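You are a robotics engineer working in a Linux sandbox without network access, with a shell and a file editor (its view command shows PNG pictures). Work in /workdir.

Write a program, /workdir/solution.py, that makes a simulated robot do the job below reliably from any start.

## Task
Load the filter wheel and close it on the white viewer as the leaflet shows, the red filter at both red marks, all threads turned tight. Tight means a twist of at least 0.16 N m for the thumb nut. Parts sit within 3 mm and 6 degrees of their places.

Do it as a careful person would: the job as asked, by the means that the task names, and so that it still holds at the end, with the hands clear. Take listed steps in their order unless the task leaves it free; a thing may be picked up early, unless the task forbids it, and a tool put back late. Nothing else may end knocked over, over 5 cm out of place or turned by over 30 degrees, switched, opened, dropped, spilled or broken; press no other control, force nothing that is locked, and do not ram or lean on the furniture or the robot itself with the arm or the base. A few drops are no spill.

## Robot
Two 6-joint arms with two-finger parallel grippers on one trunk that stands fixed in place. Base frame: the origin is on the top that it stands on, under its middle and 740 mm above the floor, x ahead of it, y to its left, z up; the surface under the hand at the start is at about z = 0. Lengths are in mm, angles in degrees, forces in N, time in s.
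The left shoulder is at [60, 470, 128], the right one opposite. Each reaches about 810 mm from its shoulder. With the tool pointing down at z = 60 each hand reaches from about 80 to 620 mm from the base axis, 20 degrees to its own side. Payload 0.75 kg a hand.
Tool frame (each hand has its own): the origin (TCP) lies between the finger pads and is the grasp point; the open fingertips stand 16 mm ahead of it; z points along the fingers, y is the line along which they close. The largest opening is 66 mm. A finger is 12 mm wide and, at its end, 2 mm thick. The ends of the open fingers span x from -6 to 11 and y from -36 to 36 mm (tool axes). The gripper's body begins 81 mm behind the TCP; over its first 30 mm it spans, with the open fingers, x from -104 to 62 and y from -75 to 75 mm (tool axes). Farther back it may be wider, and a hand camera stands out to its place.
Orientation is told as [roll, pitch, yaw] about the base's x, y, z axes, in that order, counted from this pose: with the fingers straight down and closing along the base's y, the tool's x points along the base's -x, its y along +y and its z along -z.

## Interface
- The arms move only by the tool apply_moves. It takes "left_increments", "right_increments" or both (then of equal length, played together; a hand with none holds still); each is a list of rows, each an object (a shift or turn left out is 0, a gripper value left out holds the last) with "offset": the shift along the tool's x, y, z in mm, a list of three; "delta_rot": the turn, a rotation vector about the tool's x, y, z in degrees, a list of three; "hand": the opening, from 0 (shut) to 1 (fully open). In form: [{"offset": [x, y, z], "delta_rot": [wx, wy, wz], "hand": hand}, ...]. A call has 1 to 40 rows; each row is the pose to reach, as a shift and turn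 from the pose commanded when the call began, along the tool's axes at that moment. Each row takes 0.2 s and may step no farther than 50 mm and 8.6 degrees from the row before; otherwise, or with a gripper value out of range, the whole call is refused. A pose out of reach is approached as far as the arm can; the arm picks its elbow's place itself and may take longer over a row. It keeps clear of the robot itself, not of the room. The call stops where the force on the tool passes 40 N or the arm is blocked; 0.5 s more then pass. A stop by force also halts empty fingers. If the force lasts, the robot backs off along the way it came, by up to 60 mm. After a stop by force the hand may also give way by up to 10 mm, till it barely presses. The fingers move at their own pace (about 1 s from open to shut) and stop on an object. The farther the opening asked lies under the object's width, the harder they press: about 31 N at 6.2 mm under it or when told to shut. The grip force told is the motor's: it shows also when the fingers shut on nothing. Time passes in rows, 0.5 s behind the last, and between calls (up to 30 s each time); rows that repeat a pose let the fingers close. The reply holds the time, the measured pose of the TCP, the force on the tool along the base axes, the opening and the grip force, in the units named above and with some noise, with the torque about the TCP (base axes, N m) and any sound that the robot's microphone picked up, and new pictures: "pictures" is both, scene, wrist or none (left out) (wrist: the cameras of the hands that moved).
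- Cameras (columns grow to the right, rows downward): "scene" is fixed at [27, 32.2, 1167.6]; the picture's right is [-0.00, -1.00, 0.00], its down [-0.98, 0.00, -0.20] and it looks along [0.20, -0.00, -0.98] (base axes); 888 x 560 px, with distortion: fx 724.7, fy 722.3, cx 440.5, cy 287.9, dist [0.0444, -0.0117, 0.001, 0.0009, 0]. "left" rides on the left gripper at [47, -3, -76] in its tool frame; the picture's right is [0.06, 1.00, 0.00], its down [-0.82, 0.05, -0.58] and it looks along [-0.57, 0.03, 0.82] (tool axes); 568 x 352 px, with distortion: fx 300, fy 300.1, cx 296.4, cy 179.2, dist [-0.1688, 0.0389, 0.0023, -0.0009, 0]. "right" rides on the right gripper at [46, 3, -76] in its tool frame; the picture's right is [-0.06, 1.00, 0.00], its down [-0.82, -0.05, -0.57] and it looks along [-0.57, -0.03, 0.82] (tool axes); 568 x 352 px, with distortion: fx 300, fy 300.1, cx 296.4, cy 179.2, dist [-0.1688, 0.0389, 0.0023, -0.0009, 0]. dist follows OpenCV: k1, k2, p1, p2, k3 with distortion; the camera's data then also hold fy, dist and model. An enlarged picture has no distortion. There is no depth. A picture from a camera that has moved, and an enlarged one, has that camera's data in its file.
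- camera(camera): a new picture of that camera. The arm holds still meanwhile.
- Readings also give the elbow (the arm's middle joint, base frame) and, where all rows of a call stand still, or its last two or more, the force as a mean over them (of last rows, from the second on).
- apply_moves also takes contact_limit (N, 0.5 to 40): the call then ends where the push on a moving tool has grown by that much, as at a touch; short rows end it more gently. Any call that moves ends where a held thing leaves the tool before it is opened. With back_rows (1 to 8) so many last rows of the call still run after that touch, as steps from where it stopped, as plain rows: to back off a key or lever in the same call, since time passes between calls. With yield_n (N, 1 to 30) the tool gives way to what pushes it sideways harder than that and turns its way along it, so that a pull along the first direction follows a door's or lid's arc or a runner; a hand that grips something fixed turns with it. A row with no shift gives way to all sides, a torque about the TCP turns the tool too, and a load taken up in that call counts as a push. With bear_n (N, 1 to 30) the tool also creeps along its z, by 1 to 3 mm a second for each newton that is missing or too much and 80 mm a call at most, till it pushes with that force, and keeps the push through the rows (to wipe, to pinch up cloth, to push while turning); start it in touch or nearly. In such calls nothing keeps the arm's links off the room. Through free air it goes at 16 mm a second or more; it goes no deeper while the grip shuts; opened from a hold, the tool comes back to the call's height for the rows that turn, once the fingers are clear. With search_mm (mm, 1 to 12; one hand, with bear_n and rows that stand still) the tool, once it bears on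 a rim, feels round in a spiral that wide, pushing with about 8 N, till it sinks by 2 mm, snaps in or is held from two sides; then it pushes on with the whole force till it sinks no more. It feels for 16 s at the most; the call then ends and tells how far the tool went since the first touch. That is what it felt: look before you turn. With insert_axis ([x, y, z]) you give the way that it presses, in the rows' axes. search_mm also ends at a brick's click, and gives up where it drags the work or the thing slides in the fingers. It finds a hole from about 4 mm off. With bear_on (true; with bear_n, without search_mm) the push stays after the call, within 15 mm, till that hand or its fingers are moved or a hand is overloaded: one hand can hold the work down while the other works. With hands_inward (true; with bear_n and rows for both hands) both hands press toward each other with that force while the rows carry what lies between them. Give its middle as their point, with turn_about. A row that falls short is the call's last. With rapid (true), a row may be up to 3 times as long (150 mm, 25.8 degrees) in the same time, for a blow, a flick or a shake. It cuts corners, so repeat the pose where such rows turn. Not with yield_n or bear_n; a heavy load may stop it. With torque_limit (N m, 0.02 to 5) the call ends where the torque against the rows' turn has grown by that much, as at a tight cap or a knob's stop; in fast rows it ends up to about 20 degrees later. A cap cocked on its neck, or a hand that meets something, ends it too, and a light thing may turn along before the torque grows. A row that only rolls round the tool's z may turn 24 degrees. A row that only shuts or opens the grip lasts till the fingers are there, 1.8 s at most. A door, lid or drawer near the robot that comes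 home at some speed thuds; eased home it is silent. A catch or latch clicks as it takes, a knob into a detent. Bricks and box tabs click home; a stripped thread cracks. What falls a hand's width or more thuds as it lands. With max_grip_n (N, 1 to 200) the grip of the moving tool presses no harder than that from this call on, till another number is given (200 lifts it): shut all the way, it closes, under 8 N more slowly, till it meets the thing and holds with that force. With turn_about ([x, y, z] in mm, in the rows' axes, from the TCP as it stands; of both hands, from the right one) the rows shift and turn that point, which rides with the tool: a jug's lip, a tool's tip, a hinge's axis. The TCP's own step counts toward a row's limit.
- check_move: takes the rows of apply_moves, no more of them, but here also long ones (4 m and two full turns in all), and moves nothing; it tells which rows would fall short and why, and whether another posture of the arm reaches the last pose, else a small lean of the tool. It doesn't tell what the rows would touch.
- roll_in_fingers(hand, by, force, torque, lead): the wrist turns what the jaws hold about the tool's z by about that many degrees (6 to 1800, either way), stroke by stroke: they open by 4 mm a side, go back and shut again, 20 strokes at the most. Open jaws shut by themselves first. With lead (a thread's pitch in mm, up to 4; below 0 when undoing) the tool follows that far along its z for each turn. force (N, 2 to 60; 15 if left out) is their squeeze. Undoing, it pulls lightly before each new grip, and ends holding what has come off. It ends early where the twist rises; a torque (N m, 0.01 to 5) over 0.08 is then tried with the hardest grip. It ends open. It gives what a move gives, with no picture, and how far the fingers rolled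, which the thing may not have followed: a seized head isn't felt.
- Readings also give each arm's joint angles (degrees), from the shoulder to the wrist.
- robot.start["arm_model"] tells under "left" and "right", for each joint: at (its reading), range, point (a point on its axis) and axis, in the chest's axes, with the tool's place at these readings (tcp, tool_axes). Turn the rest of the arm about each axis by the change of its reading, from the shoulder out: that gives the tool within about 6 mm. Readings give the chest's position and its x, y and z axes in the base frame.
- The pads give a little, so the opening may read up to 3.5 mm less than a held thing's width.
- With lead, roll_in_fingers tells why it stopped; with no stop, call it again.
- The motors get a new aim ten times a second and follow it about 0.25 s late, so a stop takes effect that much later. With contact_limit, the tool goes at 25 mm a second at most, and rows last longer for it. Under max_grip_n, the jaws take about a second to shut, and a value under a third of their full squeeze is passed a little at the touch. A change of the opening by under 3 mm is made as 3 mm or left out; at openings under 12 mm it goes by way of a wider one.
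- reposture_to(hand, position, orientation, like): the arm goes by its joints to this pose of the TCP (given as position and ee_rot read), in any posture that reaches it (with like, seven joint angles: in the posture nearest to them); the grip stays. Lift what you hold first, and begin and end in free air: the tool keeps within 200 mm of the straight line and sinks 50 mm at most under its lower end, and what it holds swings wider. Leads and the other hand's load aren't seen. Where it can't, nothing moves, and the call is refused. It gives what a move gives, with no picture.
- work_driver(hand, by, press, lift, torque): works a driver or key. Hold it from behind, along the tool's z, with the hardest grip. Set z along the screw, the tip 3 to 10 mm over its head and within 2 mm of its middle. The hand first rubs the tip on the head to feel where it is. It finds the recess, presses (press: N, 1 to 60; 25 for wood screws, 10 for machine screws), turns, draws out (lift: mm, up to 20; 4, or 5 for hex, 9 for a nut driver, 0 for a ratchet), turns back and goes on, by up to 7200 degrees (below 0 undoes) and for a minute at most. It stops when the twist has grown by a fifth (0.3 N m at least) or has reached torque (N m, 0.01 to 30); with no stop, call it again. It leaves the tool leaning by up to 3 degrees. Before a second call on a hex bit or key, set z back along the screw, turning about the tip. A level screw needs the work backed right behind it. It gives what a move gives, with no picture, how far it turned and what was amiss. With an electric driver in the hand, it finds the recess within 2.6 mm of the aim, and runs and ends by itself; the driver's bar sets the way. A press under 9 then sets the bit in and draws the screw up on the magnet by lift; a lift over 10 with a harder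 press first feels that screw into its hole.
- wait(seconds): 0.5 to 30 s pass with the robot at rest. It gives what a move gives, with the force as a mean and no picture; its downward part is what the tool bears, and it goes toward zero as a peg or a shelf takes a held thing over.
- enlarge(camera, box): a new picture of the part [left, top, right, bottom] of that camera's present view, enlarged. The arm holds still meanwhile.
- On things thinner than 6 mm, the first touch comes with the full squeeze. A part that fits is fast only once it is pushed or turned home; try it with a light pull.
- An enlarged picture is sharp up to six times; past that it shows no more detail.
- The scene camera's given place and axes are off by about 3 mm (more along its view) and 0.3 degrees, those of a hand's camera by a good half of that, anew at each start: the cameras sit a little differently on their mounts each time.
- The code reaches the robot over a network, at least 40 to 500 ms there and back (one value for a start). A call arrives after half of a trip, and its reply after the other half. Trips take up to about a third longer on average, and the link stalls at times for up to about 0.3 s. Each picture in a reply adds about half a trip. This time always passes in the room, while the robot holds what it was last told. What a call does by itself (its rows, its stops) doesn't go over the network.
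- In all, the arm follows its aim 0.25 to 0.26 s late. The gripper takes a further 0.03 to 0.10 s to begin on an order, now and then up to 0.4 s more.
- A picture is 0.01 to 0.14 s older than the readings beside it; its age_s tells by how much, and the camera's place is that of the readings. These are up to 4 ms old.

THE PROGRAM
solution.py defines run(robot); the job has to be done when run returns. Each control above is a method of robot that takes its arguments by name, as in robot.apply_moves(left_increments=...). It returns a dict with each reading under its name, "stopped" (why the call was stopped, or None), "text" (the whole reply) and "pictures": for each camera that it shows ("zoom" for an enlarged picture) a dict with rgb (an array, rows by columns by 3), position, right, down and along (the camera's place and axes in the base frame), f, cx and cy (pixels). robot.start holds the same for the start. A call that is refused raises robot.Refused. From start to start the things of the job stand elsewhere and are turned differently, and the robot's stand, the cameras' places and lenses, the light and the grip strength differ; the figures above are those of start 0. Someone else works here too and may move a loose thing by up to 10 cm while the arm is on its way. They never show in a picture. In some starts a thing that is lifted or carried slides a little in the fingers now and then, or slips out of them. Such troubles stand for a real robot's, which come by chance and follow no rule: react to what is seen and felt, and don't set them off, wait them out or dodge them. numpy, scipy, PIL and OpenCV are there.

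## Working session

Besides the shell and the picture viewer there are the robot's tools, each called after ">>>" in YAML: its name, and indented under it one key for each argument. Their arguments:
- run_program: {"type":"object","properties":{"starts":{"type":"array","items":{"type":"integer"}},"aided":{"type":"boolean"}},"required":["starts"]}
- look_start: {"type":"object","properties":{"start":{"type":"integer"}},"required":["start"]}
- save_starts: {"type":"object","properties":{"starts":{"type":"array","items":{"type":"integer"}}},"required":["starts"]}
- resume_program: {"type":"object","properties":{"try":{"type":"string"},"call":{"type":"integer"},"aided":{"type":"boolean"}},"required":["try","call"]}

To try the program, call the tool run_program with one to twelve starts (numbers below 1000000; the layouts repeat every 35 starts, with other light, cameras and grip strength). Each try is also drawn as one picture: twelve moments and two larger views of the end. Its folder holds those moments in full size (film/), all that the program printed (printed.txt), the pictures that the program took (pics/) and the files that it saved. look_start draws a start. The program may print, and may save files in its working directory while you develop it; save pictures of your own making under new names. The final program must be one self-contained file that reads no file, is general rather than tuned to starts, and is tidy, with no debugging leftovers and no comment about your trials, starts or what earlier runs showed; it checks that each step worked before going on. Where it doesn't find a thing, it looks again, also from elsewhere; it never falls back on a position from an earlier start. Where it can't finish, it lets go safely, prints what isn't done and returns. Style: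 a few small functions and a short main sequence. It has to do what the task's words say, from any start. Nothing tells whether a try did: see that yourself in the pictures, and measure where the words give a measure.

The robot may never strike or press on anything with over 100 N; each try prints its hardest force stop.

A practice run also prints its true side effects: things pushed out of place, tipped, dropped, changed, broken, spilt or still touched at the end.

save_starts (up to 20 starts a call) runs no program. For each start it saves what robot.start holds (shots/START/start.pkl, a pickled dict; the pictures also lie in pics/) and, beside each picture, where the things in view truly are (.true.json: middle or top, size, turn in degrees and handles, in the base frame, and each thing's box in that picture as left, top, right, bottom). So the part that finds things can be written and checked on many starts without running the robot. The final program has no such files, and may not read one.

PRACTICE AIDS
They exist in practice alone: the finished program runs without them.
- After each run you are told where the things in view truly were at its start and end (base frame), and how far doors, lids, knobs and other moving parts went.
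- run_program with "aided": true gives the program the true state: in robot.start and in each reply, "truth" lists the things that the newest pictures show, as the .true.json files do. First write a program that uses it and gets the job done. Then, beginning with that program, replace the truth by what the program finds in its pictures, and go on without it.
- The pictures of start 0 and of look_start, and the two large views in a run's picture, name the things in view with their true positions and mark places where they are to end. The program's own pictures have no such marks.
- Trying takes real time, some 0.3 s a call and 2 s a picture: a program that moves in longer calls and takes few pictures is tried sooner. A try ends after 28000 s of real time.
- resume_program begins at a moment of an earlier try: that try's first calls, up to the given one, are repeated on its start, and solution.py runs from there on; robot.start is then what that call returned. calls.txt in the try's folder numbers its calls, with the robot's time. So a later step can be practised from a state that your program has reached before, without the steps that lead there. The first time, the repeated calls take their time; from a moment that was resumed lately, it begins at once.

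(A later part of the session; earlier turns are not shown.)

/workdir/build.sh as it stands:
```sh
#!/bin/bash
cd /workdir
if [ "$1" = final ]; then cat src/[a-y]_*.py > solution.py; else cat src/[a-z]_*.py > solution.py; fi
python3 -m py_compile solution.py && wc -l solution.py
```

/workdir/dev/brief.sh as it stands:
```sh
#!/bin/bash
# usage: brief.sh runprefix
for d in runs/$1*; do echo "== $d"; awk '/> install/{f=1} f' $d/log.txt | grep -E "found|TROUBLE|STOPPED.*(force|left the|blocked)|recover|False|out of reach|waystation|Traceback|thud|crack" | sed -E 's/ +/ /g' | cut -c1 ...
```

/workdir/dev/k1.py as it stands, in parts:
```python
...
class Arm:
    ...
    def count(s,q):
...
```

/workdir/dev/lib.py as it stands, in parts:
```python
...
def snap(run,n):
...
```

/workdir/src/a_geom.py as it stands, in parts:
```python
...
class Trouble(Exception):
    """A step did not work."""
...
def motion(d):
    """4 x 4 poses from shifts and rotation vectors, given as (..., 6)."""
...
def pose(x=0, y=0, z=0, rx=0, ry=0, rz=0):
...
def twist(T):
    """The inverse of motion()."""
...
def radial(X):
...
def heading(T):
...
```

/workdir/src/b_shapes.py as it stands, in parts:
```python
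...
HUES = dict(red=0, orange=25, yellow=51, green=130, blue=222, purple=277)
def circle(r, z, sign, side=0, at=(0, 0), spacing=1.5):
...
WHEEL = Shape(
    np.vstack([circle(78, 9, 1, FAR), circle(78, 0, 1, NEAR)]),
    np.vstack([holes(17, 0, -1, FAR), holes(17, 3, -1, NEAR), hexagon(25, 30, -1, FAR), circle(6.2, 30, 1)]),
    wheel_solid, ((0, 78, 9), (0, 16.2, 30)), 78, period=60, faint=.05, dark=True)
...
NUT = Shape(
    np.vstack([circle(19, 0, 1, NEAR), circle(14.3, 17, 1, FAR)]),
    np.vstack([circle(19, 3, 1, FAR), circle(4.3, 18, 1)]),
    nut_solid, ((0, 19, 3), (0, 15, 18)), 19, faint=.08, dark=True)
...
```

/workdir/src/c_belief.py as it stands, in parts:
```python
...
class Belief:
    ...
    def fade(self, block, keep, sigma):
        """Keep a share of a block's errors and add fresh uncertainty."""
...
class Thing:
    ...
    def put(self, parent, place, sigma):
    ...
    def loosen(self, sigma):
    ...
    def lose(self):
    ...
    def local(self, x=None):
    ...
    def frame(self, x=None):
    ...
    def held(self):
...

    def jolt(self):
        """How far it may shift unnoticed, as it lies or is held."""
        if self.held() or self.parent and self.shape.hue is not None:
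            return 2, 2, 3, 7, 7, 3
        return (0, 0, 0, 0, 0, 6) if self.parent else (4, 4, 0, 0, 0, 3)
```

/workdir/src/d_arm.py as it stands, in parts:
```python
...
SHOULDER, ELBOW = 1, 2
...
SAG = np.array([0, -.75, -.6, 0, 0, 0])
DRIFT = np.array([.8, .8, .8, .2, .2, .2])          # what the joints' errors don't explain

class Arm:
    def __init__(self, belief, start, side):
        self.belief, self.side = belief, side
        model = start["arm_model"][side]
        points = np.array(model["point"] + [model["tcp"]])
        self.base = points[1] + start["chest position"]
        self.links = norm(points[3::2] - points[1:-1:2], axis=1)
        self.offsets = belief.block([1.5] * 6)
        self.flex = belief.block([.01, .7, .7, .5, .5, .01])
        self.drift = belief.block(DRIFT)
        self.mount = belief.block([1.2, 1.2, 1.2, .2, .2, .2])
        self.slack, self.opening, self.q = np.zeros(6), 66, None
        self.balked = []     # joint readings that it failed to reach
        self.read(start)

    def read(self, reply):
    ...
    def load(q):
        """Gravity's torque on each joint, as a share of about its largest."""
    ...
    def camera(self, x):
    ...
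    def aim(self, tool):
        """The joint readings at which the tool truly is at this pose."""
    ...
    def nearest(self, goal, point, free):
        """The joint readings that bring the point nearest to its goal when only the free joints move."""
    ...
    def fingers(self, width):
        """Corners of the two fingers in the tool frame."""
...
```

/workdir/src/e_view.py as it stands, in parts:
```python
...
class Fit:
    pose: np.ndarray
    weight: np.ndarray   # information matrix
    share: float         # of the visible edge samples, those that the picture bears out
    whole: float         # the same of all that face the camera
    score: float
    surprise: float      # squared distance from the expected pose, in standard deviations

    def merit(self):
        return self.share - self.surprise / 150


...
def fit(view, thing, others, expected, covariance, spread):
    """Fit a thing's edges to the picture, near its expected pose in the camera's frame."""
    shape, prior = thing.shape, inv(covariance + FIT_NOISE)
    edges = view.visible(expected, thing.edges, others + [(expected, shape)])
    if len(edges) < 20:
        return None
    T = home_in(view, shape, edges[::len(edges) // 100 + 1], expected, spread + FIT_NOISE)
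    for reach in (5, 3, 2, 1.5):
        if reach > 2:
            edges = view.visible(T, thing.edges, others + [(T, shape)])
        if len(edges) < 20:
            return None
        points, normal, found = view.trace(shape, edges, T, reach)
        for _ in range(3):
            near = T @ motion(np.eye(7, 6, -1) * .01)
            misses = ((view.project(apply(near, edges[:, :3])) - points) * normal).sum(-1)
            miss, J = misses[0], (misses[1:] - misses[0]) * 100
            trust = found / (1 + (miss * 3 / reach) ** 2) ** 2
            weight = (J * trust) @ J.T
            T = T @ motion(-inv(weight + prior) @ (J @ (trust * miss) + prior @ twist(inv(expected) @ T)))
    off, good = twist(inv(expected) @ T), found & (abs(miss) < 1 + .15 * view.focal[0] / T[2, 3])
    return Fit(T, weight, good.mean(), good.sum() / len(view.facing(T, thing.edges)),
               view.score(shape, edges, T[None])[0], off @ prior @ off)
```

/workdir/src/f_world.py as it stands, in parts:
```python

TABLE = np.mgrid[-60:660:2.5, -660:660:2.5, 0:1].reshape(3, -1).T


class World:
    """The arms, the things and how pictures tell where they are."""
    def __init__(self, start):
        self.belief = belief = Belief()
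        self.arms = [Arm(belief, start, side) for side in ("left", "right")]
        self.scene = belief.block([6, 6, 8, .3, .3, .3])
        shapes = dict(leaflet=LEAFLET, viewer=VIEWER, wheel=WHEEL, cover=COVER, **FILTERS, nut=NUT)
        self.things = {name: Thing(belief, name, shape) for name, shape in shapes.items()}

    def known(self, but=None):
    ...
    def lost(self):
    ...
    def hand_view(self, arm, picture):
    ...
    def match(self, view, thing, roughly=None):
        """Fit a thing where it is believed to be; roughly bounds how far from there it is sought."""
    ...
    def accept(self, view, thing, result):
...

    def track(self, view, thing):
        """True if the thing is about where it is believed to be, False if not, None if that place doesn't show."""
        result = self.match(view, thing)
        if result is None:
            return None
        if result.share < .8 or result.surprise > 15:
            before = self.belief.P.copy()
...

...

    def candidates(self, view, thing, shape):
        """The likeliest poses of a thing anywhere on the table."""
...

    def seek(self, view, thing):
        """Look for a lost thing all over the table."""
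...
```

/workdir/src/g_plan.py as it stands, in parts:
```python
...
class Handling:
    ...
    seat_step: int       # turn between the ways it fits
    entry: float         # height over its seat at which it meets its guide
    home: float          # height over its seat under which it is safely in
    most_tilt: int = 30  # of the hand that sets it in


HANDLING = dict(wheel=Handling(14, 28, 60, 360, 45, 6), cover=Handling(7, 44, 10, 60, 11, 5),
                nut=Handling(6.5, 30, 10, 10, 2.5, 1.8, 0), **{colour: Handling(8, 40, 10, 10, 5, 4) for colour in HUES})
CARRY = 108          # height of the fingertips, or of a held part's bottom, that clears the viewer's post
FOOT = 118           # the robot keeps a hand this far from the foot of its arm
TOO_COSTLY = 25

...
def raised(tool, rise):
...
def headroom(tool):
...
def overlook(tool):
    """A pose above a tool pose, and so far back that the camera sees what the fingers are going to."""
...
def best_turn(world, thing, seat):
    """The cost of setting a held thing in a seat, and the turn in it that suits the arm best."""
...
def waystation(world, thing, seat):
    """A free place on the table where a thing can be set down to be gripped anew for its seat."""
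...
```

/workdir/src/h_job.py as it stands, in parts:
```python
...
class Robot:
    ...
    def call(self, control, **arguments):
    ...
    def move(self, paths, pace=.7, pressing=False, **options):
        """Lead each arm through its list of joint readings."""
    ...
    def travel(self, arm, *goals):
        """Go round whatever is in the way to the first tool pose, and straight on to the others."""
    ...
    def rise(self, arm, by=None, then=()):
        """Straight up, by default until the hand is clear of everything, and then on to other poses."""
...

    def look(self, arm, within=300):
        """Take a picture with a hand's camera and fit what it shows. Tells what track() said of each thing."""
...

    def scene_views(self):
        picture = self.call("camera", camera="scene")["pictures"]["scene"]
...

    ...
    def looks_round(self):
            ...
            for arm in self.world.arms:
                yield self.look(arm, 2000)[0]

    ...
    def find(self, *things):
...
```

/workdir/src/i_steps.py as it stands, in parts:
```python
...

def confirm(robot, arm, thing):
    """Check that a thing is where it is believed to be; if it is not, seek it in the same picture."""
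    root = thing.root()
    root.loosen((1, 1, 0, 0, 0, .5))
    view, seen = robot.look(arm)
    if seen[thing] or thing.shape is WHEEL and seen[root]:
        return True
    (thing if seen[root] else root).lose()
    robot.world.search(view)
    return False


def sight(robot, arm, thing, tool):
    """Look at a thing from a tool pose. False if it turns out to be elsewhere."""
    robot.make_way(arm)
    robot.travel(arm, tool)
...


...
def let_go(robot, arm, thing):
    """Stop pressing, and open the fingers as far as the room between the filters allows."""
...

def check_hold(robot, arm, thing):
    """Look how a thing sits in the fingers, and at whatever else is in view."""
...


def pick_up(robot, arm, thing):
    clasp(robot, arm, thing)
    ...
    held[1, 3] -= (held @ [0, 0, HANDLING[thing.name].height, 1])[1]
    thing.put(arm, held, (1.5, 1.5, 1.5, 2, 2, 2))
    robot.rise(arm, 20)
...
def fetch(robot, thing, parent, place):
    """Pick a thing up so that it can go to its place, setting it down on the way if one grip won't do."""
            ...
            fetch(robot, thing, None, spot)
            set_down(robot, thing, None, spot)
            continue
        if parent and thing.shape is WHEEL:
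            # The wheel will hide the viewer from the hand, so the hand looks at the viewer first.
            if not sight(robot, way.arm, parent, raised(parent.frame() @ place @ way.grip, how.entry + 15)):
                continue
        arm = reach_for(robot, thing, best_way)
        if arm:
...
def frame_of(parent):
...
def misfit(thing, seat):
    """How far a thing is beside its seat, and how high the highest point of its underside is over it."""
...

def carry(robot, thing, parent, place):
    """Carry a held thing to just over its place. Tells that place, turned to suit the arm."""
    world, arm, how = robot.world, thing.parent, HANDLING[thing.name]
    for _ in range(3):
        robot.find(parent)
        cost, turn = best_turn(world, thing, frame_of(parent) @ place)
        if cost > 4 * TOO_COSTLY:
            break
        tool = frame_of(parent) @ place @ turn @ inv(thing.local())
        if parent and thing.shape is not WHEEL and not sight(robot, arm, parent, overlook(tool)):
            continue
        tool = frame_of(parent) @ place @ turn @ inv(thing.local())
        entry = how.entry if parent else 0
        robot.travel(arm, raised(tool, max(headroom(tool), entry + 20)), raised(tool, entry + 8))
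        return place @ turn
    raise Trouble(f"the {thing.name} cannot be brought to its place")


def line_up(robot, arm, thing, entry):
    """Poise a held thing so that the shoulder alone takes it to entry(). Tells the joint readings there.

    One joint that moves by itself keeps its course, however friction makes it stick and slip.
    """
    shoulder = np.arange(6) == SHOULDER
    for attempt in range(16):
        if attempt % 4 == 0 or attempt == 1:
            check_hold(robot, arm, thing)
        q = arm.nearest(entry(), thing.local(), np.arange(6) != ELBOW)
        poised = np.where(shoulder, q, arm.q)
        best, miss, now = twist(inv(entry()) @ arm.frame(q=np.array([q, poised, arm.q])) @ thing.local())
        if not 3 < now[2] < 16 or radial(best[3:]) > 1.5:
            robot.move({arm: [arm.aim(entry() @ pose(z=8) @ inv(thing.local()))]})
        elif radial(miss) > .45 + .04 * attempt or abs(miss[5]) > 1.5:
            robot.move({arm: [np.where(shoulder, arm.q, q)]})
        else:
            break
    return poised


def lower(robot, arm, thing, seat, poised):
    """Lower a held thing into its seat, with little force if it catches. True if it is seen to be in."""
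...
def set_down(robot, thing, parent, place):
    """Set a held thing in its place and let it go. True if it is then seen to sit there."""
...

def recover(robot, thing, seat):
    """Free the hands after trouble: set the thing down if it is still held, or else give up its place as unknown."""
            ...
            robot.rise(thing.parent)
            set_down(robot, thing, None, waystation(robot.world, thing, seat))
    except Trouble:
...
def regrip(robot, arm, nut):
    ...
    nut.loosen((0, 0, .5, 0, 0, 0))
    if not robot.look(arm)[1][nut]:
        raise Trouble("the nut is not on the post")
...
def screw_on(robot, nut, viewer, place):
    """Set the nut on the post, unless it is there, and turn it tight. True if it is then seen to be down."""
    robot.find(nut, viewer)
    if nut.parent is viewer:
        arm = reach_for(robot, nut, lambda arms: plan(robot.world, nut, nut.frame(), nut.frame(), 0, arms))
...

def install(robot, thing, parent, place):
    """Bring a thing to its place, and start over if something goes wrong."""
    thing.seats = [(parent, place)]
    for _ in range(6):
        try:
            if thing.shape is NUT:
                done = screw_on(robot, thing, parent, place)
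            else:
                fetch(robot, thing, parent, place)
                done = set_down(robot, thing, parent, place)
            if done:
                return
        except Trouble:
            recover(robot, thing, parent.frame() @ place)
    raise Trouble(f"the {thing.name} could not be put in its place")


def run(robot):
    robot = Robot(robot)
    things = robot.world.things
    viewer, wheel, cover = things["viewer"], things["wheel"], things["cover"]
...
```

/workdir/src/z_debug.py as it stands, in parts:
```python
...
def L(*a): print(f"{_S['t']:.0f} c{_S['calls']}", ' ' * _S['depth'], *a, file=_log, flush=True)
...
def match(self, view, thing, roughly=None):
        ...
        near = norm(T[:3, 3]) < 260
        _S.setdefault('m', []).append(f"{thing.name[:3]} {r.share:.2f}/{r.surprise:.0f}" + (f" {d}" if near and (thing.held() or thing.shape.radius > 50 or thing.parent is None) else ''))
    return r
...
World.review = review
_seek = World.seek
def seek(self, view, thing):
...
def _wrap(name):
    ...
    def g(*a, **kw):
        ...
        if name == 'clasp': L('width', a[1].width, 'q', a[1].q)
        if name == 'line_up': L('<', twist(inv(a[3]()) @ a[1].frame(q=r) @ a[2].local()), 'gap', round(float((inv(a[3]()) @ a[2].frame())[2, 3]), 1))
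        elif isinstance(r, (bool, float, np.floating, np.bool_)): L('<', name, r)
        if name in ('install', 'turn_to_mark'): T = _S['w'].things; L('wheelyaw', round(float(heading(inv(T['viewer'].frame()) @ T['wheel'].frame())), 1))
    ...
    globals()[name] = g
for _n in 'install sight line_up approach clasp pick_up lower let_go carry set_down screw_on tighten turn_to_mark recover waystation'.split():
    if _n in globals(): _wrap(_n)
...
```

View /workdir/tmp/a.png

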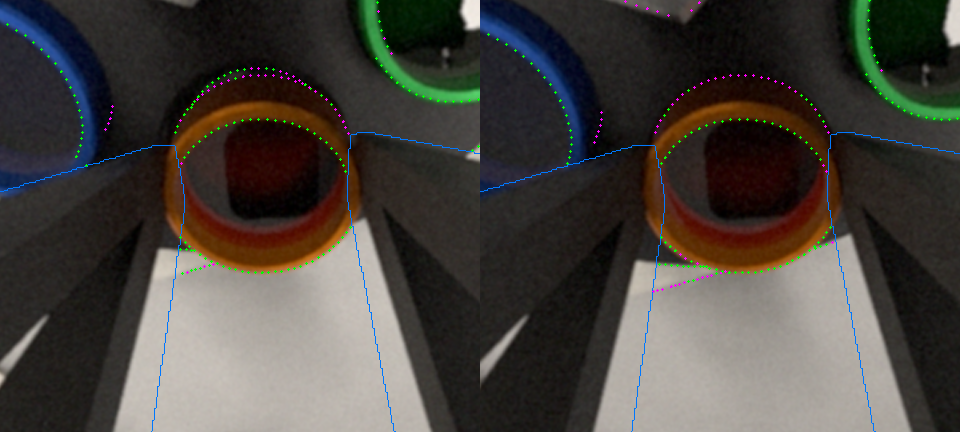

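```bash
cd /workdir && for k in nut cover wheel; do echo $k; for d in runs/020_start* runs/019_start*; do grep -B1 "lower True" $d/log.txt | grep "misfit $k" | sed -E 's/.*misfit [a-z]+ //; s/ +/ /g'; done | paste -sd';' | cut -c1-1100; done; echo filters; cat runs/020_start*/log.txt runs/019_start*/log.txt | grep -B1 "lower True" | grep -E "misfit (red|yel|blu|gre|pur|ora)" | sed -E 's/.*misfit [a-z]+ \[ *//; s/\].*//' | awk '{print $2}' | sort -n | paste -sd' '; grep -E "nutz" runs/020_start43/log.txt | head -8 | cut -c1-100
```

```text
nut
[ 0.3 -0.4] [-0.1 -0.3 -0.9 -1.2 0.7 0.2];[ 0.1 -0.4] [-0.1 0. -0.6 0.5 0.4 -0.3];[1.7 1.8] [-0.2 1.7 1.7 0.2 0.1 0.1];[0.3 0.1] [-0.2 -0.3 0.1 -0. 0. 0. ];[ 0.3 -0.6] [ 0.2 -0.1 -1.1 -0.6 -1.3 0.1];[ 0.3 -0.5] [-0.1 -0.3 -0.6 0.1 0.3 -0. ];[ 0.6 -1.5] [-0.2 -0.5 -2. 1.2 1. -0.1];[ 0.2 -0.2] [-0.1 -0.1 -1. 2.2 -0.1 0.1];[0.7 0.8] [ 0.2 0.6 0.5 -0.9 -0.3 -0.4];[2. 1.7] [1.9 0.7 1.6 0.3 0.2 0. ];[ 0.9 -1.9] [ 0.4 -0.8 -2.8 2.6 -0.3 0.4];[0.3 0.9] [-0.2 -0.3 0.7 -0.4 -0. -0. ];[0.4 0.1] [ 0.3 0.3 -0.1 -0.2 0.7 0.2];[0.4 0.7] [ 0.2 -0.3 0.4 -0.8 -0.5 -0.3];[0.4 0.2] [-0.4 0.1 -0.1 -0.9 -0.4 0.3]
cover
[0.2 0. ] [ 0.2 0. -0.2 0.1 -0.1 -1.4];[0.4 0.6] [ 0.4 -0.1 0.4 0.2 -0. -0.4];[0.3 0.2] [ 0.2 0.2 -0. 0.2 -0.1 -0.3];[0.5 0.4] [0.2 0.4 0. 0.2 0.1 0.9];[0.4 0.5] [ 0.2 -0.3 -0. -0.1 -0.3 1.5];[0.2 0. ] [ 0.1 0. -0.1 -0.1 -0. 1.2];[ 0.4 -0.1] [ 0.4 0. -0.2 0. -0.1 0.4];[0.2 0.3] [-0. -0.2 -0. 0. -0.2 -0.1];[0.6 0.1] [ 0.4 0.4 -0.2 -0. -0.3 0.3];[0.2 0.1] [ 0.1 0.2 -0. 0.1 0.1 -0.9]
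wheel
[0.6 1.2] [ 0.1 0.5 0.9 -0.1 -0.2 -0. ];[0.7 1.7] [-0.7 0.2 0.6 -0.8 -0.1 0.1];[0.7 1.6] [-0.7 0.1 1.2 0.3 -0. 0.1];[0.5 1.3] [-0.1 -0.5 1. 0.1 -0.1 -0.1];[0.3 1.2] [-0.3 0.1 0.9 -0.2 -0.1 0.1];[0.5 1.3] [-0.4 -0.1 1. -0.2 0.1 -0.1];[0.3 1.5] [-0.2 -0.2 1.2 -0.2 0.1 0.1];[0.4 1.3] [-0.2 -0.3 1.1 -0.1 -0.1 0. ];[0.2 1.4] [-0.2 -0.2 1.1 0.2 -0.2 0.1];[0.3 1.8] [-0. -0.3 1.1 -0.3 -0.4 -0.4];[0.5 1.1] [-0.5 -0. 1. 0. -0.1 -0.1];[0.4 1.2] [-0.3 -0.1 1.1 -0. 0.1 -0.1]
filters
-1.5 -1.4 -1.1 -1. -0.9 -0.5 -0.3 -0.3 -0.3 -0.3 -0.1 -0. 0.1 0.1 0.1 0.2 0.3 0.4 0.5 0.5 0.6 0.6 0.6 0.6 0.7 0.7 0.7 0.8 0.8 1.1 1.1 1.1 1.2 1.2 1.3 1.4 1.4 1.4 1.4 1.6 1.6 1.6 1.7 1.8 1.8 1.8 1.9 1.9 2. 2.1 2.1 2.3 2.4 2.6 2.7 2.7 2.9 3.1 3.2 3.2 3.2 3.3 3.3 3.4 3.4 3.4 3.4 3.5 3.5 3.5 3.5 3.6 3.6 3.8 3.8 3.9 4. 4.
308 c243   roll -3.6 got -2.6 Mz -0.1 w 27.7 33.2 nutz 0.1
309 c245   roll -0.9 got -1.4 Mz -0.09 w 27.7 33.0 nutz 0.1
311 c247   roll 0.5 got -0.1 Mz 0.0 w 27.7 33.1 nutz 0.1
475 c411    roll 148.8 got 148.5 Mz 0.06 w 28.3 17.3 nutz 85.3
481 c414    roll -299.9 got -299.5 Mz -0.01 w 41.4 0.1 nutz 84.8
494 c418    roll 299.9 got 299.2 Mz 0.05 w 28.8 14.0 nutz 84.8
500 c421    roll -299.8 got -299.7 Mz 0.05 w 40.7 0.1 nutz 83.8
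510 c426    roll 299.7 got 299.2 Mz 0.02 w 28.6 15.1 nutz 83.8
```

```bash
cd /workdir && awk '/> install orange/{f=1} f' runs/020_start42/log.txt | awk '/TROUBLE the orange/{f=1} f' | grep -v " mv " | sed -E 's/\[[^]]*\]//g; s/ +/ /g; s/\| (lea|red|yel|blu|gre|pur|nut|cov)[^|]*//g' | cut -c1-120 | sed -n '12,50p'; grep -B7 "set_down False" runs/020_start40/log.txt | cut -c1-220
```

```text
419 c323 v123 vie 0.48/1 | vie 0.44/0 | ora 0.98/0 
419 c323 misfit orange 
419 c323 < lower True
419 c323 > let_go right orange
424 c327 v124 whe 0.14/2 | whe 0.12/1 | ora 0.90/2 
424 c327 misfit orange 
424 c327 < set_down True
424 c327 > sight left orange
436 c330 v125 whe 0.19/8 | whe 0.24/7 | vie 0.19/8 | vie 0.24/5 | ora 0.90/1 
436 c330 < sight True
436 c330 > approach left orange
439 c332 v126 ora 0.98/1 
441 c334 settle 2 
446 c339 settle 5 
448 c340 < approach False
448 c340 > sight left orange
451 c342 v127 whe 0.23/5 | whe 0.29/7 | vie 0.32/2 | vie 0.61/10 | ora 0.99/0 
451 c342 < sight True
451 c342 > approach left orange
454 c344 v128 vie 0.70/7 | vie 0.48/17 | ora 0.99/0 
454 c344 settle 0 
459 c349 settle 5 
461 c350 < approach False
461 c350 > sight left orange
466 c352 v129 whe 0.15/1 | whe 0.15/1 | vie 0.19/1 | vie 0.23/22 | ora 0.93/2 
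466 c352 < sight True
466 c352 > approach left orange
468 c354 v130 ora 0.95/1 
468 c354 settle 0 
470 c355 settle 1 
470 c356 v131 ora 0.91/0 
470 c356 < approach True
470 c356 > pick_up left orange
470 c356 > clasp left orange
472 c357 width 38.5 q 
473 c359 v132 ora 0.97/0 
475 c360 > set_down orange wheel
475 c360 > carry orange wheel
475 c360 > sight left wheel
384 c270     misfit green [1.2 3.5] [-0.1  1.2  3.  -1.2  0.2  0.8]
384 c270    < lower True
384 c270    > let_go right green
385 c271     mv r [0.0, 0.0, 0.0, 0.0, 0.0, 0.0] miss [-0.04, 0.28, -0.65, 0.01, 0.68, 0.06] F [-4.4, -8.2, 1.2]
388 c273    mv r [-4.65, -7.5, 0.89, -0.11, 7.5, -2.97] miss [-0.31, -0.31, 0.6, 0.1, -0.64, -0.24] F [5.1, 7.9, 0.4]
388 c274    v102 whe 0.79/1 [-0.3  0.2  0.1 -0.1 -0.1 -0. ] | whe 0.89/2 [-0.3  0.2  0.1 -0.1 -0.1 -7.3] | vie 0.89/2 [-0.1 -0.2 -0.3 -0.1  0.1  0.2] | pur 0.25/0 | pur 0.54/6 | blu 0.14/0 | blu 1.00/8 | gre 0.61/17 | gr
388 c274    misfit green [5.9 0.5] [ 2.4  5.4 -0.4 -1.9 -1.4 -0. ]
388 c274   < set_down False
```

```bash
cd /workdir && cat > dev/an14.py <<'E'
exec(open('/workdir/dev/lib.py').read())
import os
for d in sorted(glob.glob('runs/020_start4[01345]')+glob.glob('runs/019_start[04]')):
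    out=[];last=None
    for f in sorted(glob.glob(d+'/v*.pkl'))[70:]:
        st=pickle.load(open(f,'rb'))[2]; par,pl,at=st['things']['nut']
        if par in('left','right'):
            T=pl@motion(st['x'][-6:]); 
            if last!=True: out.append('||')
            out.append(f"{T[2,3]:.1f}/{np.degrees(T[0,2]):.0f}"); last=True
        else: last=False
    print(d[5:],' '.join(out[:48]))
E
python3 dev/an14.py
```

```text
019_start0 || 23.3/-0 23.3/-0 25.5/-2 25.4/-2 25.3/-2 25.3/-2 25.3/-2 25.3/-2 25.3/-2 || 20.3/0 21.1/3 22.2/-0 22.1/0 22.1/0
019_start4 || 21.0/-15 21.0/-15 20.9/-15 20.9/-15 || 22.1/0 22.4/0 22.5/-0 22.5/-0 22.5/-0 || 19.7/1 19.7/1 27.6/1 27.7/1 || 20.5/0 20.7/-0 20.8/-0 20.8/-0 20.9/-0 20.8/-0 20.8/-1
020_start40 || 20.6/0 21.2/-0 21.1/-0 21.1/-0 21.1/-0 21.1/-0 21.1/-1 21.1/-1 21.0/-1 21.0/-1 21.0/-1 20.9/-0 21.0/-0
020_start41 || 20.9/-15 21.3/-15 21.3/-15 21.3/-15 21.3/-15 || 21.2/0 21.3/1 21.2/1 21.1/1 21.1/1 21.0/1 21.0/1
020_start43 || 22.2/-29 23.9/-28 24.1/-27 24.2/-27 24.3/-26 24.3/-26 24.4/-26 24.4/-26 24.4/-26 24.4/-26 24.3/-26 24.3/-26 24.3/-26 24.3/-26 24.4/-26 24.3/-26 24.3/-25 24.2/-25 24.3/-25 24.3/-25 24.2/-25 24.2/-25 24.2/-24 24.3/-24 24.3/-24 24.3/-24 24.3/-24 24.2/-24 24.2/-24 24.3/-23 24.2/-23 24.2/-23 24.2/-23 24.2/-23 24.2/-22 24.2/-22 || 21.4/-0 21.4/-0 21.7/-1 21.9/-1 22.2/-1
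020_start44 || 21.5/0 22.4/-0 22.5/-0 22.6/-0 22.7/-0 22.6/-0 22.6/0 22.5/0
020_start45 || 20.7/0 21.4/0 21.4/-0 21.4/-0 21.4/-0 21.4/-0
```

```bash
cd /workdir && cat > dev/sub.py <<'E'
def sub(f,a,b):
    f='/workdir/src/'+f; s=open(f).read(); assert s.count(a)==1,(f,a,s.count(a)); open(f,'w').write(s.replace(a,b))
def between(f,a,b,new):
    f='/workdir/src/'+f; s=open(f).read(); assert s.count(a)==1,(f,a,s.count(a)); i=s.index(a); j=s.index(b,i) if b else len(s); open(f,'w').write(s[:i]+new+s[j:])
E
python3 - <<'E'
exec(open('/workdir/dev/sub.py').read())
between('c_belief.py','    def jolt(self):',None,'''    def jolt(self):
        """Allow for a shift that may have come about unnoticed."""
        if self.held():
            self.loosen((2, 2, 3, 7, 7, 3))
        elif self.parent and self.shape.hue is not None:
            self.loosen((1, 1, 3, 7, 7, 0))
            self.parent.loosen((0, 0, 0, 0, 0, 5))
        else:
            self.root().loosen((4, 4, 0, 0, 0, 3))
            self.loosen((0, 0, 0, 0, 0, 5))
''')
sub('d_arm.py','''        self.offsets = belief.block([1.5] * 6)
        self.flex = belief.block([.01, .7, .7, .5, .5, .01])
''','''        self.offsets, self.flex = belief.block(OFFSETS), belief.block(FLEX)
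''')
sub('d_arm.py','''DRIFT = np.array''','''OFFSETS = np.full(6, 1.5)                           # of the joints' readings
FLEX = np.array([.01, .7, .7, .5, .5, .01])         # of the joints under their load
DRIFT = np.array''')
sub('e_view.py','''    surprise: float      # squared distance from the expected pose, in standard deviations
''','''    surprise: float      # squared distance from the expected pose, in standard deviations
    blur: float          # how uncertain the edges' places were beforehand, in pixels
''')
sub('e_view.py','''off @ prior @ off)''','''off @ prior @ off, np.sqrt((covariance @ J * J).sum(0).mean()))''')
sub('f_world.py','''belief.block([6, 6, 8, .3, .3, .3])''','''belief.block(SCENE_ERRORS)''')
sub('f_world.py','''TABLE = np.mgrid[-60:660:2.5, -660:660:2.5, 0:1].reshape(3, -1).T
''','''TABLE = np.mgrid[-60:660:2.5, -660:660:2.5, 0:1].reshape(3, -1).T
SCENE_ERRORS = (6, 6, 8, .3, .3, .3)
''')
between('f_world.py','    def track(self','    def candidates(','''    def track(self, view, thing, aimed=False):
        """True if the thing is about where it is believed to be, False if not, None if the picture doesn't tell.

        A glimpse of a thing whose place is vague is easily mistaken, so it counts only if the camera was aimed at it.
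        """
        result = self.match(view, thing)
        if result is None or result.blur > 5 and result.whole < .3 and result.share > .55 and not aimed:
            return None
        if (result.share < .8 or result.surprise > 15) and self.face(thing) is thing:
            before = self.belief.P.copy()
            thing.jolt()
            shifted = self.match(view, thing)
            if (shifted and shifted.share > .68 and shifted.merit() > result.merit() + .15
                    and (shifted.whole > .25 or thing.held())):
                result = shifted
            else:
                self.belief.P = before
        if result.share < np.interp(result.blur, (2, 6), (.42, .65)) or result.surprise > 40:
            return False
        self.accept(view, thing, result)
        return True

    def review(self, view, within=2000, aim=None):
        """Track the known things within a distance from the camera: the one aimed at first, then the big and near."""
        eye = view.camera(self.belief.x)[:3, 3]
        away = {thing: norm(thing.frame()[:3, 3] - eye) for thing in self.known()}
        order = sorted(away, key=lambda t: (t is not aim, self.face(t) is not t, away[t] / min(t.shape.radius, 80)))
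        return {thing: self.track(view, thing, thing is aim) if away[thing] < within else None for thing in order}

    def doubt(self, arm):
        """Forget what was learnt of an arm's errors, as a mistaken edge may have spoilt it."""
        for block, sigma in (arm.offsets, OFFSETS), (arm.flex, FLEX), (arm.drift, DRIFT), (self.scene, SCENE_ERRORS):
            self.belief.fade(block, 0, sigma)
        for thing in self.known():
            if not thing.parent:
                thing.loosen((5, 5, 0, 0, 0, 1))

    def search(self, view):
        for thing in self.lost():
            self.seek(view, thing)

    def face(self, thing):
        """The topmost disc that lies on a thing, or else the thing itself."""
        discs = [disc for disc in (self.things["wheel"], self.things["cover"]) if disc.parent is thing]
        return self.face(discs[0]) if discs else thing

    def marks(self, thing):
        """The shape by which a thing is sought: the rim of the disc that covers it, or else its own."""
        disc = self.face(thing)
        if disc is thing:
            return thing.shape
        key = disc.shape.key + np.eye(8)[2] * (inv(thing.frame()) @ disc.frame())[2, 3]
        return replace(thing.shape, key=key, faint=disc.shape.faint, pivot=0, period=80)

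''')
between('h_job.py','    def look(self','    def scene_views(','''    def look(self, arm, aim=None, within=300):
        """Take a picture with a hand's camera and fit what it shows. Tells what track() said of each thing."""
        view = self.world.hand_view(arm, self.call("camera", camera=arm.side)["pictures"][arm.side])
        self.world.belief.fade(arm.drift, 1, DRIFT / 4)
        return view, self.world.review(view, within, aim)

''')
sub('h_job.py','self.look(arm, 2000)[0]','self.look(arm, within=2000)[0]')
between('i_steps.py','def confirm(','def sight(','''def confirm(robot, arm, thing):
    """Check that a thing is where it is believed to be; if it is not, seek it in the same picture."""
    world, root, face = robot.world, thing.root(), robot.world.face(thing)
    root.loosen((1, 1, 0, 0, 0, .5))
    view, seen = robot.look(arm, face)
    if not seen[face]:
        world.doubt(arm)
        seen = world.review(view, 300, face)
    if not seen[face]:
        (thing if seen[world.face(root)] else root).lose()
        world.search(view)
    return bool(seen[face])


''')
between('i_steps.py','def check_hold(','def pick_up(','''def check_hold(robot, arm, thing, parent=None):
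    """Look how a thing sits in the fingers. True if its parent, too, is where it is believed to be."""
    thing.loosen((.3, .3, .2, .7, .7, .5))
    if parent and parent.shape is WHEEL:
        parent.loosen((0, 0, 0, 0, 0, 1))
    seen = robot.look(arm, thing)[1]
    if arm.width < HANDLING[thing.name].width - 6 or not seen[thing]:
        raise Trouble(f"the {thing.name} slipped in the fingers")
    return not parent or seen[robot.world.face(parent)] is not False


''')
sub('i_steps.py','(1.5, 1.5, 1.5, 2, 2, 2)','(1.5, 1.5, .8, 2, 2, 2)')
sub('i_steps.py','''            if not sight(robot, way.arm, parent, raised(parent.frame() @ place @ way.grip, how.entry + 15)):
                continue
''','''            if not all(sight(robot, way.arm, parent, over(parent.frame() @ place @ way.grip))
                       for over in (overlook, lambda tool: raised(tool, how.entry + how.lead + 15))):
                continue
''')
between('i_steps.py','def carry(','def recover(','''def carry(robot, thing, parent, place):
    """Carry a held thing to just over its place. Tells that place, turned to suit the arm."""
    world, arm, how = robot.world, thing.parent, HANDLING[thing.name]
    for _ in range(3):
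        robot.find(parent)
        cost, turn = best_turn(world, thing, frame_of(parent) @ place)
        if cost > 4 * TOO_COSTLY:
            break
        tool = frame_of(parent) @ place @ turn @ inv(thing.local())
        if parent and thing.shape is not WHEEL and not sight(robot, arm, parent, overlook(tool)):
            continue
        tool = frame_of(parent) @ place @ turn @ inv(thing.local())
        clear = how.entry + how.lead if parent else 0
        robot.travel(arm, raised(tool, max(headroom(tool), clear + 20)), raised(tool, clear + 8))
        return place @ turn
    raise Trouble(f"the {thing.name} cannot be brought to its place")


def line_up(robot, thing, parent, place):
    """Poise a held thing so that the shoulder alone takes it into its guide. Tells the joint readings there.

    One joint that moves by itself keeps its course, however friction makes it stick and slip.
    """
    arm, how, shoulder = thing.parent, HANDLING[thing.name], np.arange(6) == SHOULDER
    for attempt in range(16):
        if (attempt % 4 == 0 or attempt == 1) and not check_hold(robot, arm, thing, parent):
            return None
        entry = parent.frame() @ place @ pose(z=how.entry)
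        q = arm.nearest(entry, thing.local(), np.arange(6) != ELBOW)
        poised = np.where(shoulder, q, arm.q)
        best, miss, now = twist(inv(entry) @ arm.frame(q=np.array([q, poised, arm.q])) @ thing.local())
        if not 3 < now[2] - how.lead < 16 or radial(best[3:]) > 1.5:
            robot.move({arm: [arm.aim(entry @ pose(z=how.lead + 8) @ inv(thing.local()))]})
        elif radial(miss) > .45 + .04 * attempt or abs(miss[5]) > 1.5:
            robot.move({arm: [np.where(shoulder, arm.q, q)]})
        else:
            break
    return poised


def circling(arm, thing, seat, radius):
    """Joint readings that lead a held thing once round the seat's axis and onto it, without shoulder or elbow."""
    free, now = ~np.isin(np.arange(6), (SHOULDER, ELBOW)), inv(seat) @ thing.frame()
    offsets = [*circle(radius, 0, 0, spacing=radius * .75)[:, :2], (0, 0)] if radius else [(0, 0)]
    return [arm.nearest(seat @ pose(*(offset - now[:2, 3])) @ now, thing.local(), free) for offset in offsets]


def lower(robot, thing, parent, place, poised):
    """Lower a held thing into its seat, with little force; where it catches, circle it. True if it is seen to be in."""
    arm, how, radii = thing.parent, HANDLING[thing.name], [4, 3, 2, 0]
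    down = np.eye(6)[SHOULDER]
    down /= arm.frame(q=poised)[2, 3] - arm.frame(q=poised + down)[2, 3]
    path = [poised + 9 * down]
    for _ in range(8):
        robot.move({arm: path}, pressing=True)
        robot.world.belief.fade(arm.drift, 1, DRIFT)
        check_hold(robot, arm, thing, parent)
        seat = parent.frame() @ place
        beside, over = misfit(thing, seat)
        if over < how.home or beside > 3.5 or not radii:
            break
        if over < how.entry - 3:
            path = [arm.aim(seat @ pose(z=max(over - 18, -8)) @ inv(thing.local()))]
        else:
            path = [q + 7 * down for q in circling(arm, thing, seat, radii.pop())]
    return over < how.home


def set_in(robot, thing, parent, place):
    """Carry a held thing to a place on its parent and lower it there. Tells that place as it was turned."""
    for _ in range(5):
        place = carry(robot, thing, parent, place)
        poised = line_up(robot, thing, parent, place)
        if poised is not None and lower(robot, thing, parent, place, poised):
            return place
        robot.rise(thing.parent)
    raise Trouble(f"the {thing.name} does not go into its place")


def release(robot, thing, parent, place):
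    """Let a thing go at its place, draw back and look at it. True if it is seen."""
    arm = thing.parent
    let_go(robot, arm, thing)
    thing.put(parent, place, (1, 1, 1, 50 / thing.shape.radius, 50 / thing.shape.radius, 2))
    robot.rise(arm, then=[overlook(arm.frame())])
    if parent and parent.shape is WHEEL:
        parent.loosen((0, 0, 0, 0, 0, 3))
    return confirm(robot, arm, thing)


def put_in(robot, thing, parent, place):
    """Put a held thing in its place on its parent. True if it is then seen to sit there."""
    place = set_in(robot, thing, parent, place)
    if not release(robot, thing, parent, place):
        return False
    beside, over = misfit(thing, parent.frame() @ place)
    if beside > 2 or over > 3:
        return False
    thing.put(parent, place @ pose(rz=heading(inv(place) @ thing.local())), (.3, .3, .3, .3, .3, .5))
    return True


def put_aside(robot, thing, place):
    """Put a held thing down on the table."""
    arm = thing.parent
    place = carry(robot, thing, None, place)
    for _ in range(4):
        robot.move({arm: [arm.aim(place @ pose(z=-3) @ inv(thing.local()))]}, pressing=True)
        if thing.frame()[2, 3] < 2:
            break
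    if release(robot, thing, None, pose(*thing.frame()[:2, 3], rz=heading(thing.frame()))):
        thing.put(None, pose(*thing.frame()[:2, 3], rz=heading(thing.frame())), (2, 2, .3, .1, .1, 2))


''')
sub('i_steps.py','''            set_down(robot, thing, None, spot)
''','''            put_aside(robot, thing, spot)
''')
sub('i_steps.py','set_down(robot, thing, None, waystation(robot.world, thing, seat))','put_aside(robot, thing, waystation(robot.world, thing, seat))')
sub('i_steps.py','done = set_down(robot, thing, parent, place)','done = put_in(robot, thing, parent, place)')
sub('i_steps.py','''    if not robot.look(arm)[1][nut]:''','''    if not robot.look(arm)[1][nut]:''')
between('g_plan.py','    entry: float','CARRY = ','''    entry: float         # height over its seat at which it meets its guide
    home: float          # height over its seat under which it is safely in
    lead: float = 0      # length of the guide's thin end, over the entry
    most_tilt: int = 30  # of the hand that sets it in


HANDLING = dict(wheel=Handling(14, 28, 60, 360, 33, 6, lead=12), cover=Handling(7, 44, 10, 60, 11, 5),
                nut=Handling(6.5, 30, 10, 10, 2.5, 1.4, most_tilt=0),
                **{colour: Handling(8, 40, 10, 10, 5, 3.5) for colour in HUES})
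''')
sub('z_debug.py',"lower let_go carry set_down","lower let_go carry put_in put_aside")
sub('z_debug.py',"""        if name == 'line_up': L('<', twist(inv(a[3]()) @ a[1].frame(q=r) @ a[2].local()), 'gap', round(float((inv(a[3]()) @ a[2].frame())[2, 3]), 1))
""","""        if name == 'line_up': L('<', 'line_up False' if r is None else twist(inv(a[2].frame() @ a[3]) @ a[1].parent.frame(q=r) @ a[1].local()), 'over', round(float((inv(a[2].frame() @ a[3]) @ a[1].frame())[2, 3]), 1))
""")
sub('z_debug.py','''{r.share:.2f}/{r.surprise:.0f}"''','''{r.share:.2f}/{r.surprise:.0f}/w{r.whole:.2f}/b{r.blur:.0f}"''')
sub('z_debug.py','''_seek = World.seek''','''_doubt = World.doubt
def doubt(self, arm): L('DOUBT', arm.side); _doubt(self, arm)
World.doubt = doubt
_circling = circling
def circling(arm, thing, seat, radius): L('circle', thing.name, radius); return _circling(arm, thing, seat, radius)
_seek = World.seek''')
E
sed -i 's/found|TROUBLE/found|DOUBT|circle [a-z]+ [234]|TROUBLE/' dev/brief.sh
./build.sh; python3 - <<'E'
exec(open('/workdir/dev/lib.py').read())
w,v=snap('020_start45',65); r=w.review(v,300,w.things['purple']); print({t.name:s for t,s in r.items()})
t=w.things['purple']; arm=t.parent; seat=w.things['wheel'].frame()@pose(z=3,rz=300)@pose(52)
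for q in circling(arm,t,seat,3): print(q-arm.q, twist(inv(seat)@arm.frame(q=q)@t.local())[:3])
for n in (10,19,22,26):
    w,v=snap('020_start46',n)
    if n>20: w.doubt(w.arms[0])
    print(n,{t.name:s for t,s in w.review(v,2000,w.things['viewer' if n==22 else 'wheel'] if n>20 else None).items()}, w.belief.x[w.arms[0].offsets])
E
```

```text
1425 solution.py
{'purple': True, 'wheel': True, 'leaflet': True, 'cover': None, 'blue': None, 'yellow': None, 'red': True, 'green': None, 'nut': None, 'orange': None, 'viewer': True}
[-0.14  0.    0.    0.16 -0.86 -0.19] [ 2.87 -0.06 12.13]
[ 0.09  0.    0.    0.09 -0.88  0.05] [ 1.99  2.06 12.15]
[ 0.28  0.    0.   -0.03 -0.47  0.27] [-0.07  2.97 11.62]
[ 0.32  0.    0.   -0.13  0.13  0.35] [-2.11  2.13 10.86]
[ 0.19  0.    0.   -0.16  0.57  0.24] [-2.93  0.03 10.31]
[-0.05  0.    0.   -0.07  0.58 -0.02] [-2.05 -2.09 10.29]
[-0.24  0.    0.    0.06  0.16 -0.25] [ 0.02 -2.99 10.8 ]
[-0.28  0.    0.    0.15 -0.44 -0.32] [ 2.06 -2.15 11.56]
[ 0.02  0.    0.    0.02 -0.15  0.01] [-0.02 -0.01 11.2 ]
10 {'viewer': None, 'leaflet': None, 'cover': None, 'blue': True, 'green': None, 'purple': None, 'nut': None, 'red': None, 'orange': None} [-0.72  0.46 -0.12 -2.88 -0.14 -0.27]
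19 {'wheel': True, 'viewer': False, 'leaflet': True, 'cover': False, 'blue': True, 'green': False, 'purple': None, 'nut': False, 'red': None, 'orange': None} [-5.59 -0.19  1.17 -1.24 -2.24 -3.72]
22 {'viewer': True, 'leaflet': True, 'wheel': None, 'cover': None, 'green': True, 'yellow': None, 'nut': None, 'purple': None, 'blue': None, 'red': None, 'orange': None} [ 0.39 -0.88  0.66 -3.6  -0.15  0.62]
26 {'wheel': True, 'leaflet': None, 'viewer': True, 'cover': None, 'blue': None, 'yellow': True, 'nut': None, 'green': None, 'purple': None, 'orange': None, 'red': None} [ 1.23  0.38 -0.89 -4.04 -0.57  2.62]
```

```bash
cd /workdir && python3 - <<'E'
exec(open('/workdir/dev/sub.py').read())
between('i_steps.py','def put_in(','def put_aside(','''def seated(thing, parent, place):
    """True if a thing was last seen to sit in its place on its parent; it is then taken to stay there."""
    if thing.parent is not parent:
        return False
    beside, over = misfit(thing, parent.frame() @ place)
    if beside > 2 or over > 3:
        return False
    thing.put(parent, place @ pose(rz=heading(inv(place) @ thing.local())), (.3, .3, .3, .3, .3, .5))
    return True


''')
between('i_steps.py','def install(','def run(','''def install(robot, thing, parent, place):
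    """Bring a thing to its place, and start over if something goes wrong."""
    thing.seats = [(parent, place)]
    for _ in range(6):
        robot.find(thing, parent)
        try:
            if thing.shape is NUT:
                if screw_on(robot, thing, parent, place):
                    return
            elif seated(thing, parent, place):
                return
            else:
                fetch(robot, thing, parent, place)
                release(robot, thing, parent, set_in(robot, thing, parent, place))
        except Trouble:
            recover(robot, thing, parent.frame() @ place)
    raise Trouble(f"the {thing.name} could not be put in its place")


''')
sub('i_steps.py','''    robot.find(nut, viewer)
''','')
sub('z_debug.py','put_in put_aside','release seated put_aside')
E
sed -i 's/|False|/|(lower|approach|sight|release|line_up|screw_on) False|/' dev/brief.sh
./build.sh; python3 - <<'E'
exec(open('/workdir/dev/lib.py').read())
w=World(pickle.load(open('shots/0/start.pkl','rb')))
X=np.array([pickle.load(open(f,'rb'))[2]['x'] for f in glob.glob('runs/020*/end.pkl')+glob.glob('runs/019*/end.pkl') if '46' not in f and '42' not in f])
for a in w.arms:
    for k in('offsets','flex','mount'): print(a.side,k,X[:,getattr(a,k)].mean(0),X[:,getattr(a,k)].std(0))
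print(X[:,w.scene].std(0))
E
```

```text
1425 solution.py
left offsets [ 0.    0.04  0.02  0.16  0.64 -0.15] [1.13 0.26 0.29 2.25 1.94 2.46]
left flex [ 0.    0.06 -0.21 -0.14 -0.13  0.  ] [0.   0.17 0.21 0.41 0.41 0.  ]
left mount [ 0.68 -0.48  0.15 -0.08  0.04  0.01] [0.7  1.03 0.62 0.14 0.18 0.09]
right offsets [-0.48 -0.1   0.15  0.85  0.84 -0.31] [0.85 0.29 0.27 2.5  0.52 1.33]
right flex [ 0.    0.1  -0.21 -0.12 -0.05  0.  ] [0.   0.14 0.19 0.2  0.25 0.  ]
right mount [-0.04 -0.46  0.42 -0.12  0.06  0.03] [0.61 1.05 1.34 0.1  0.08 0.06]
[8.12 4.97 5.45 0.17 0.2  0.49]
```

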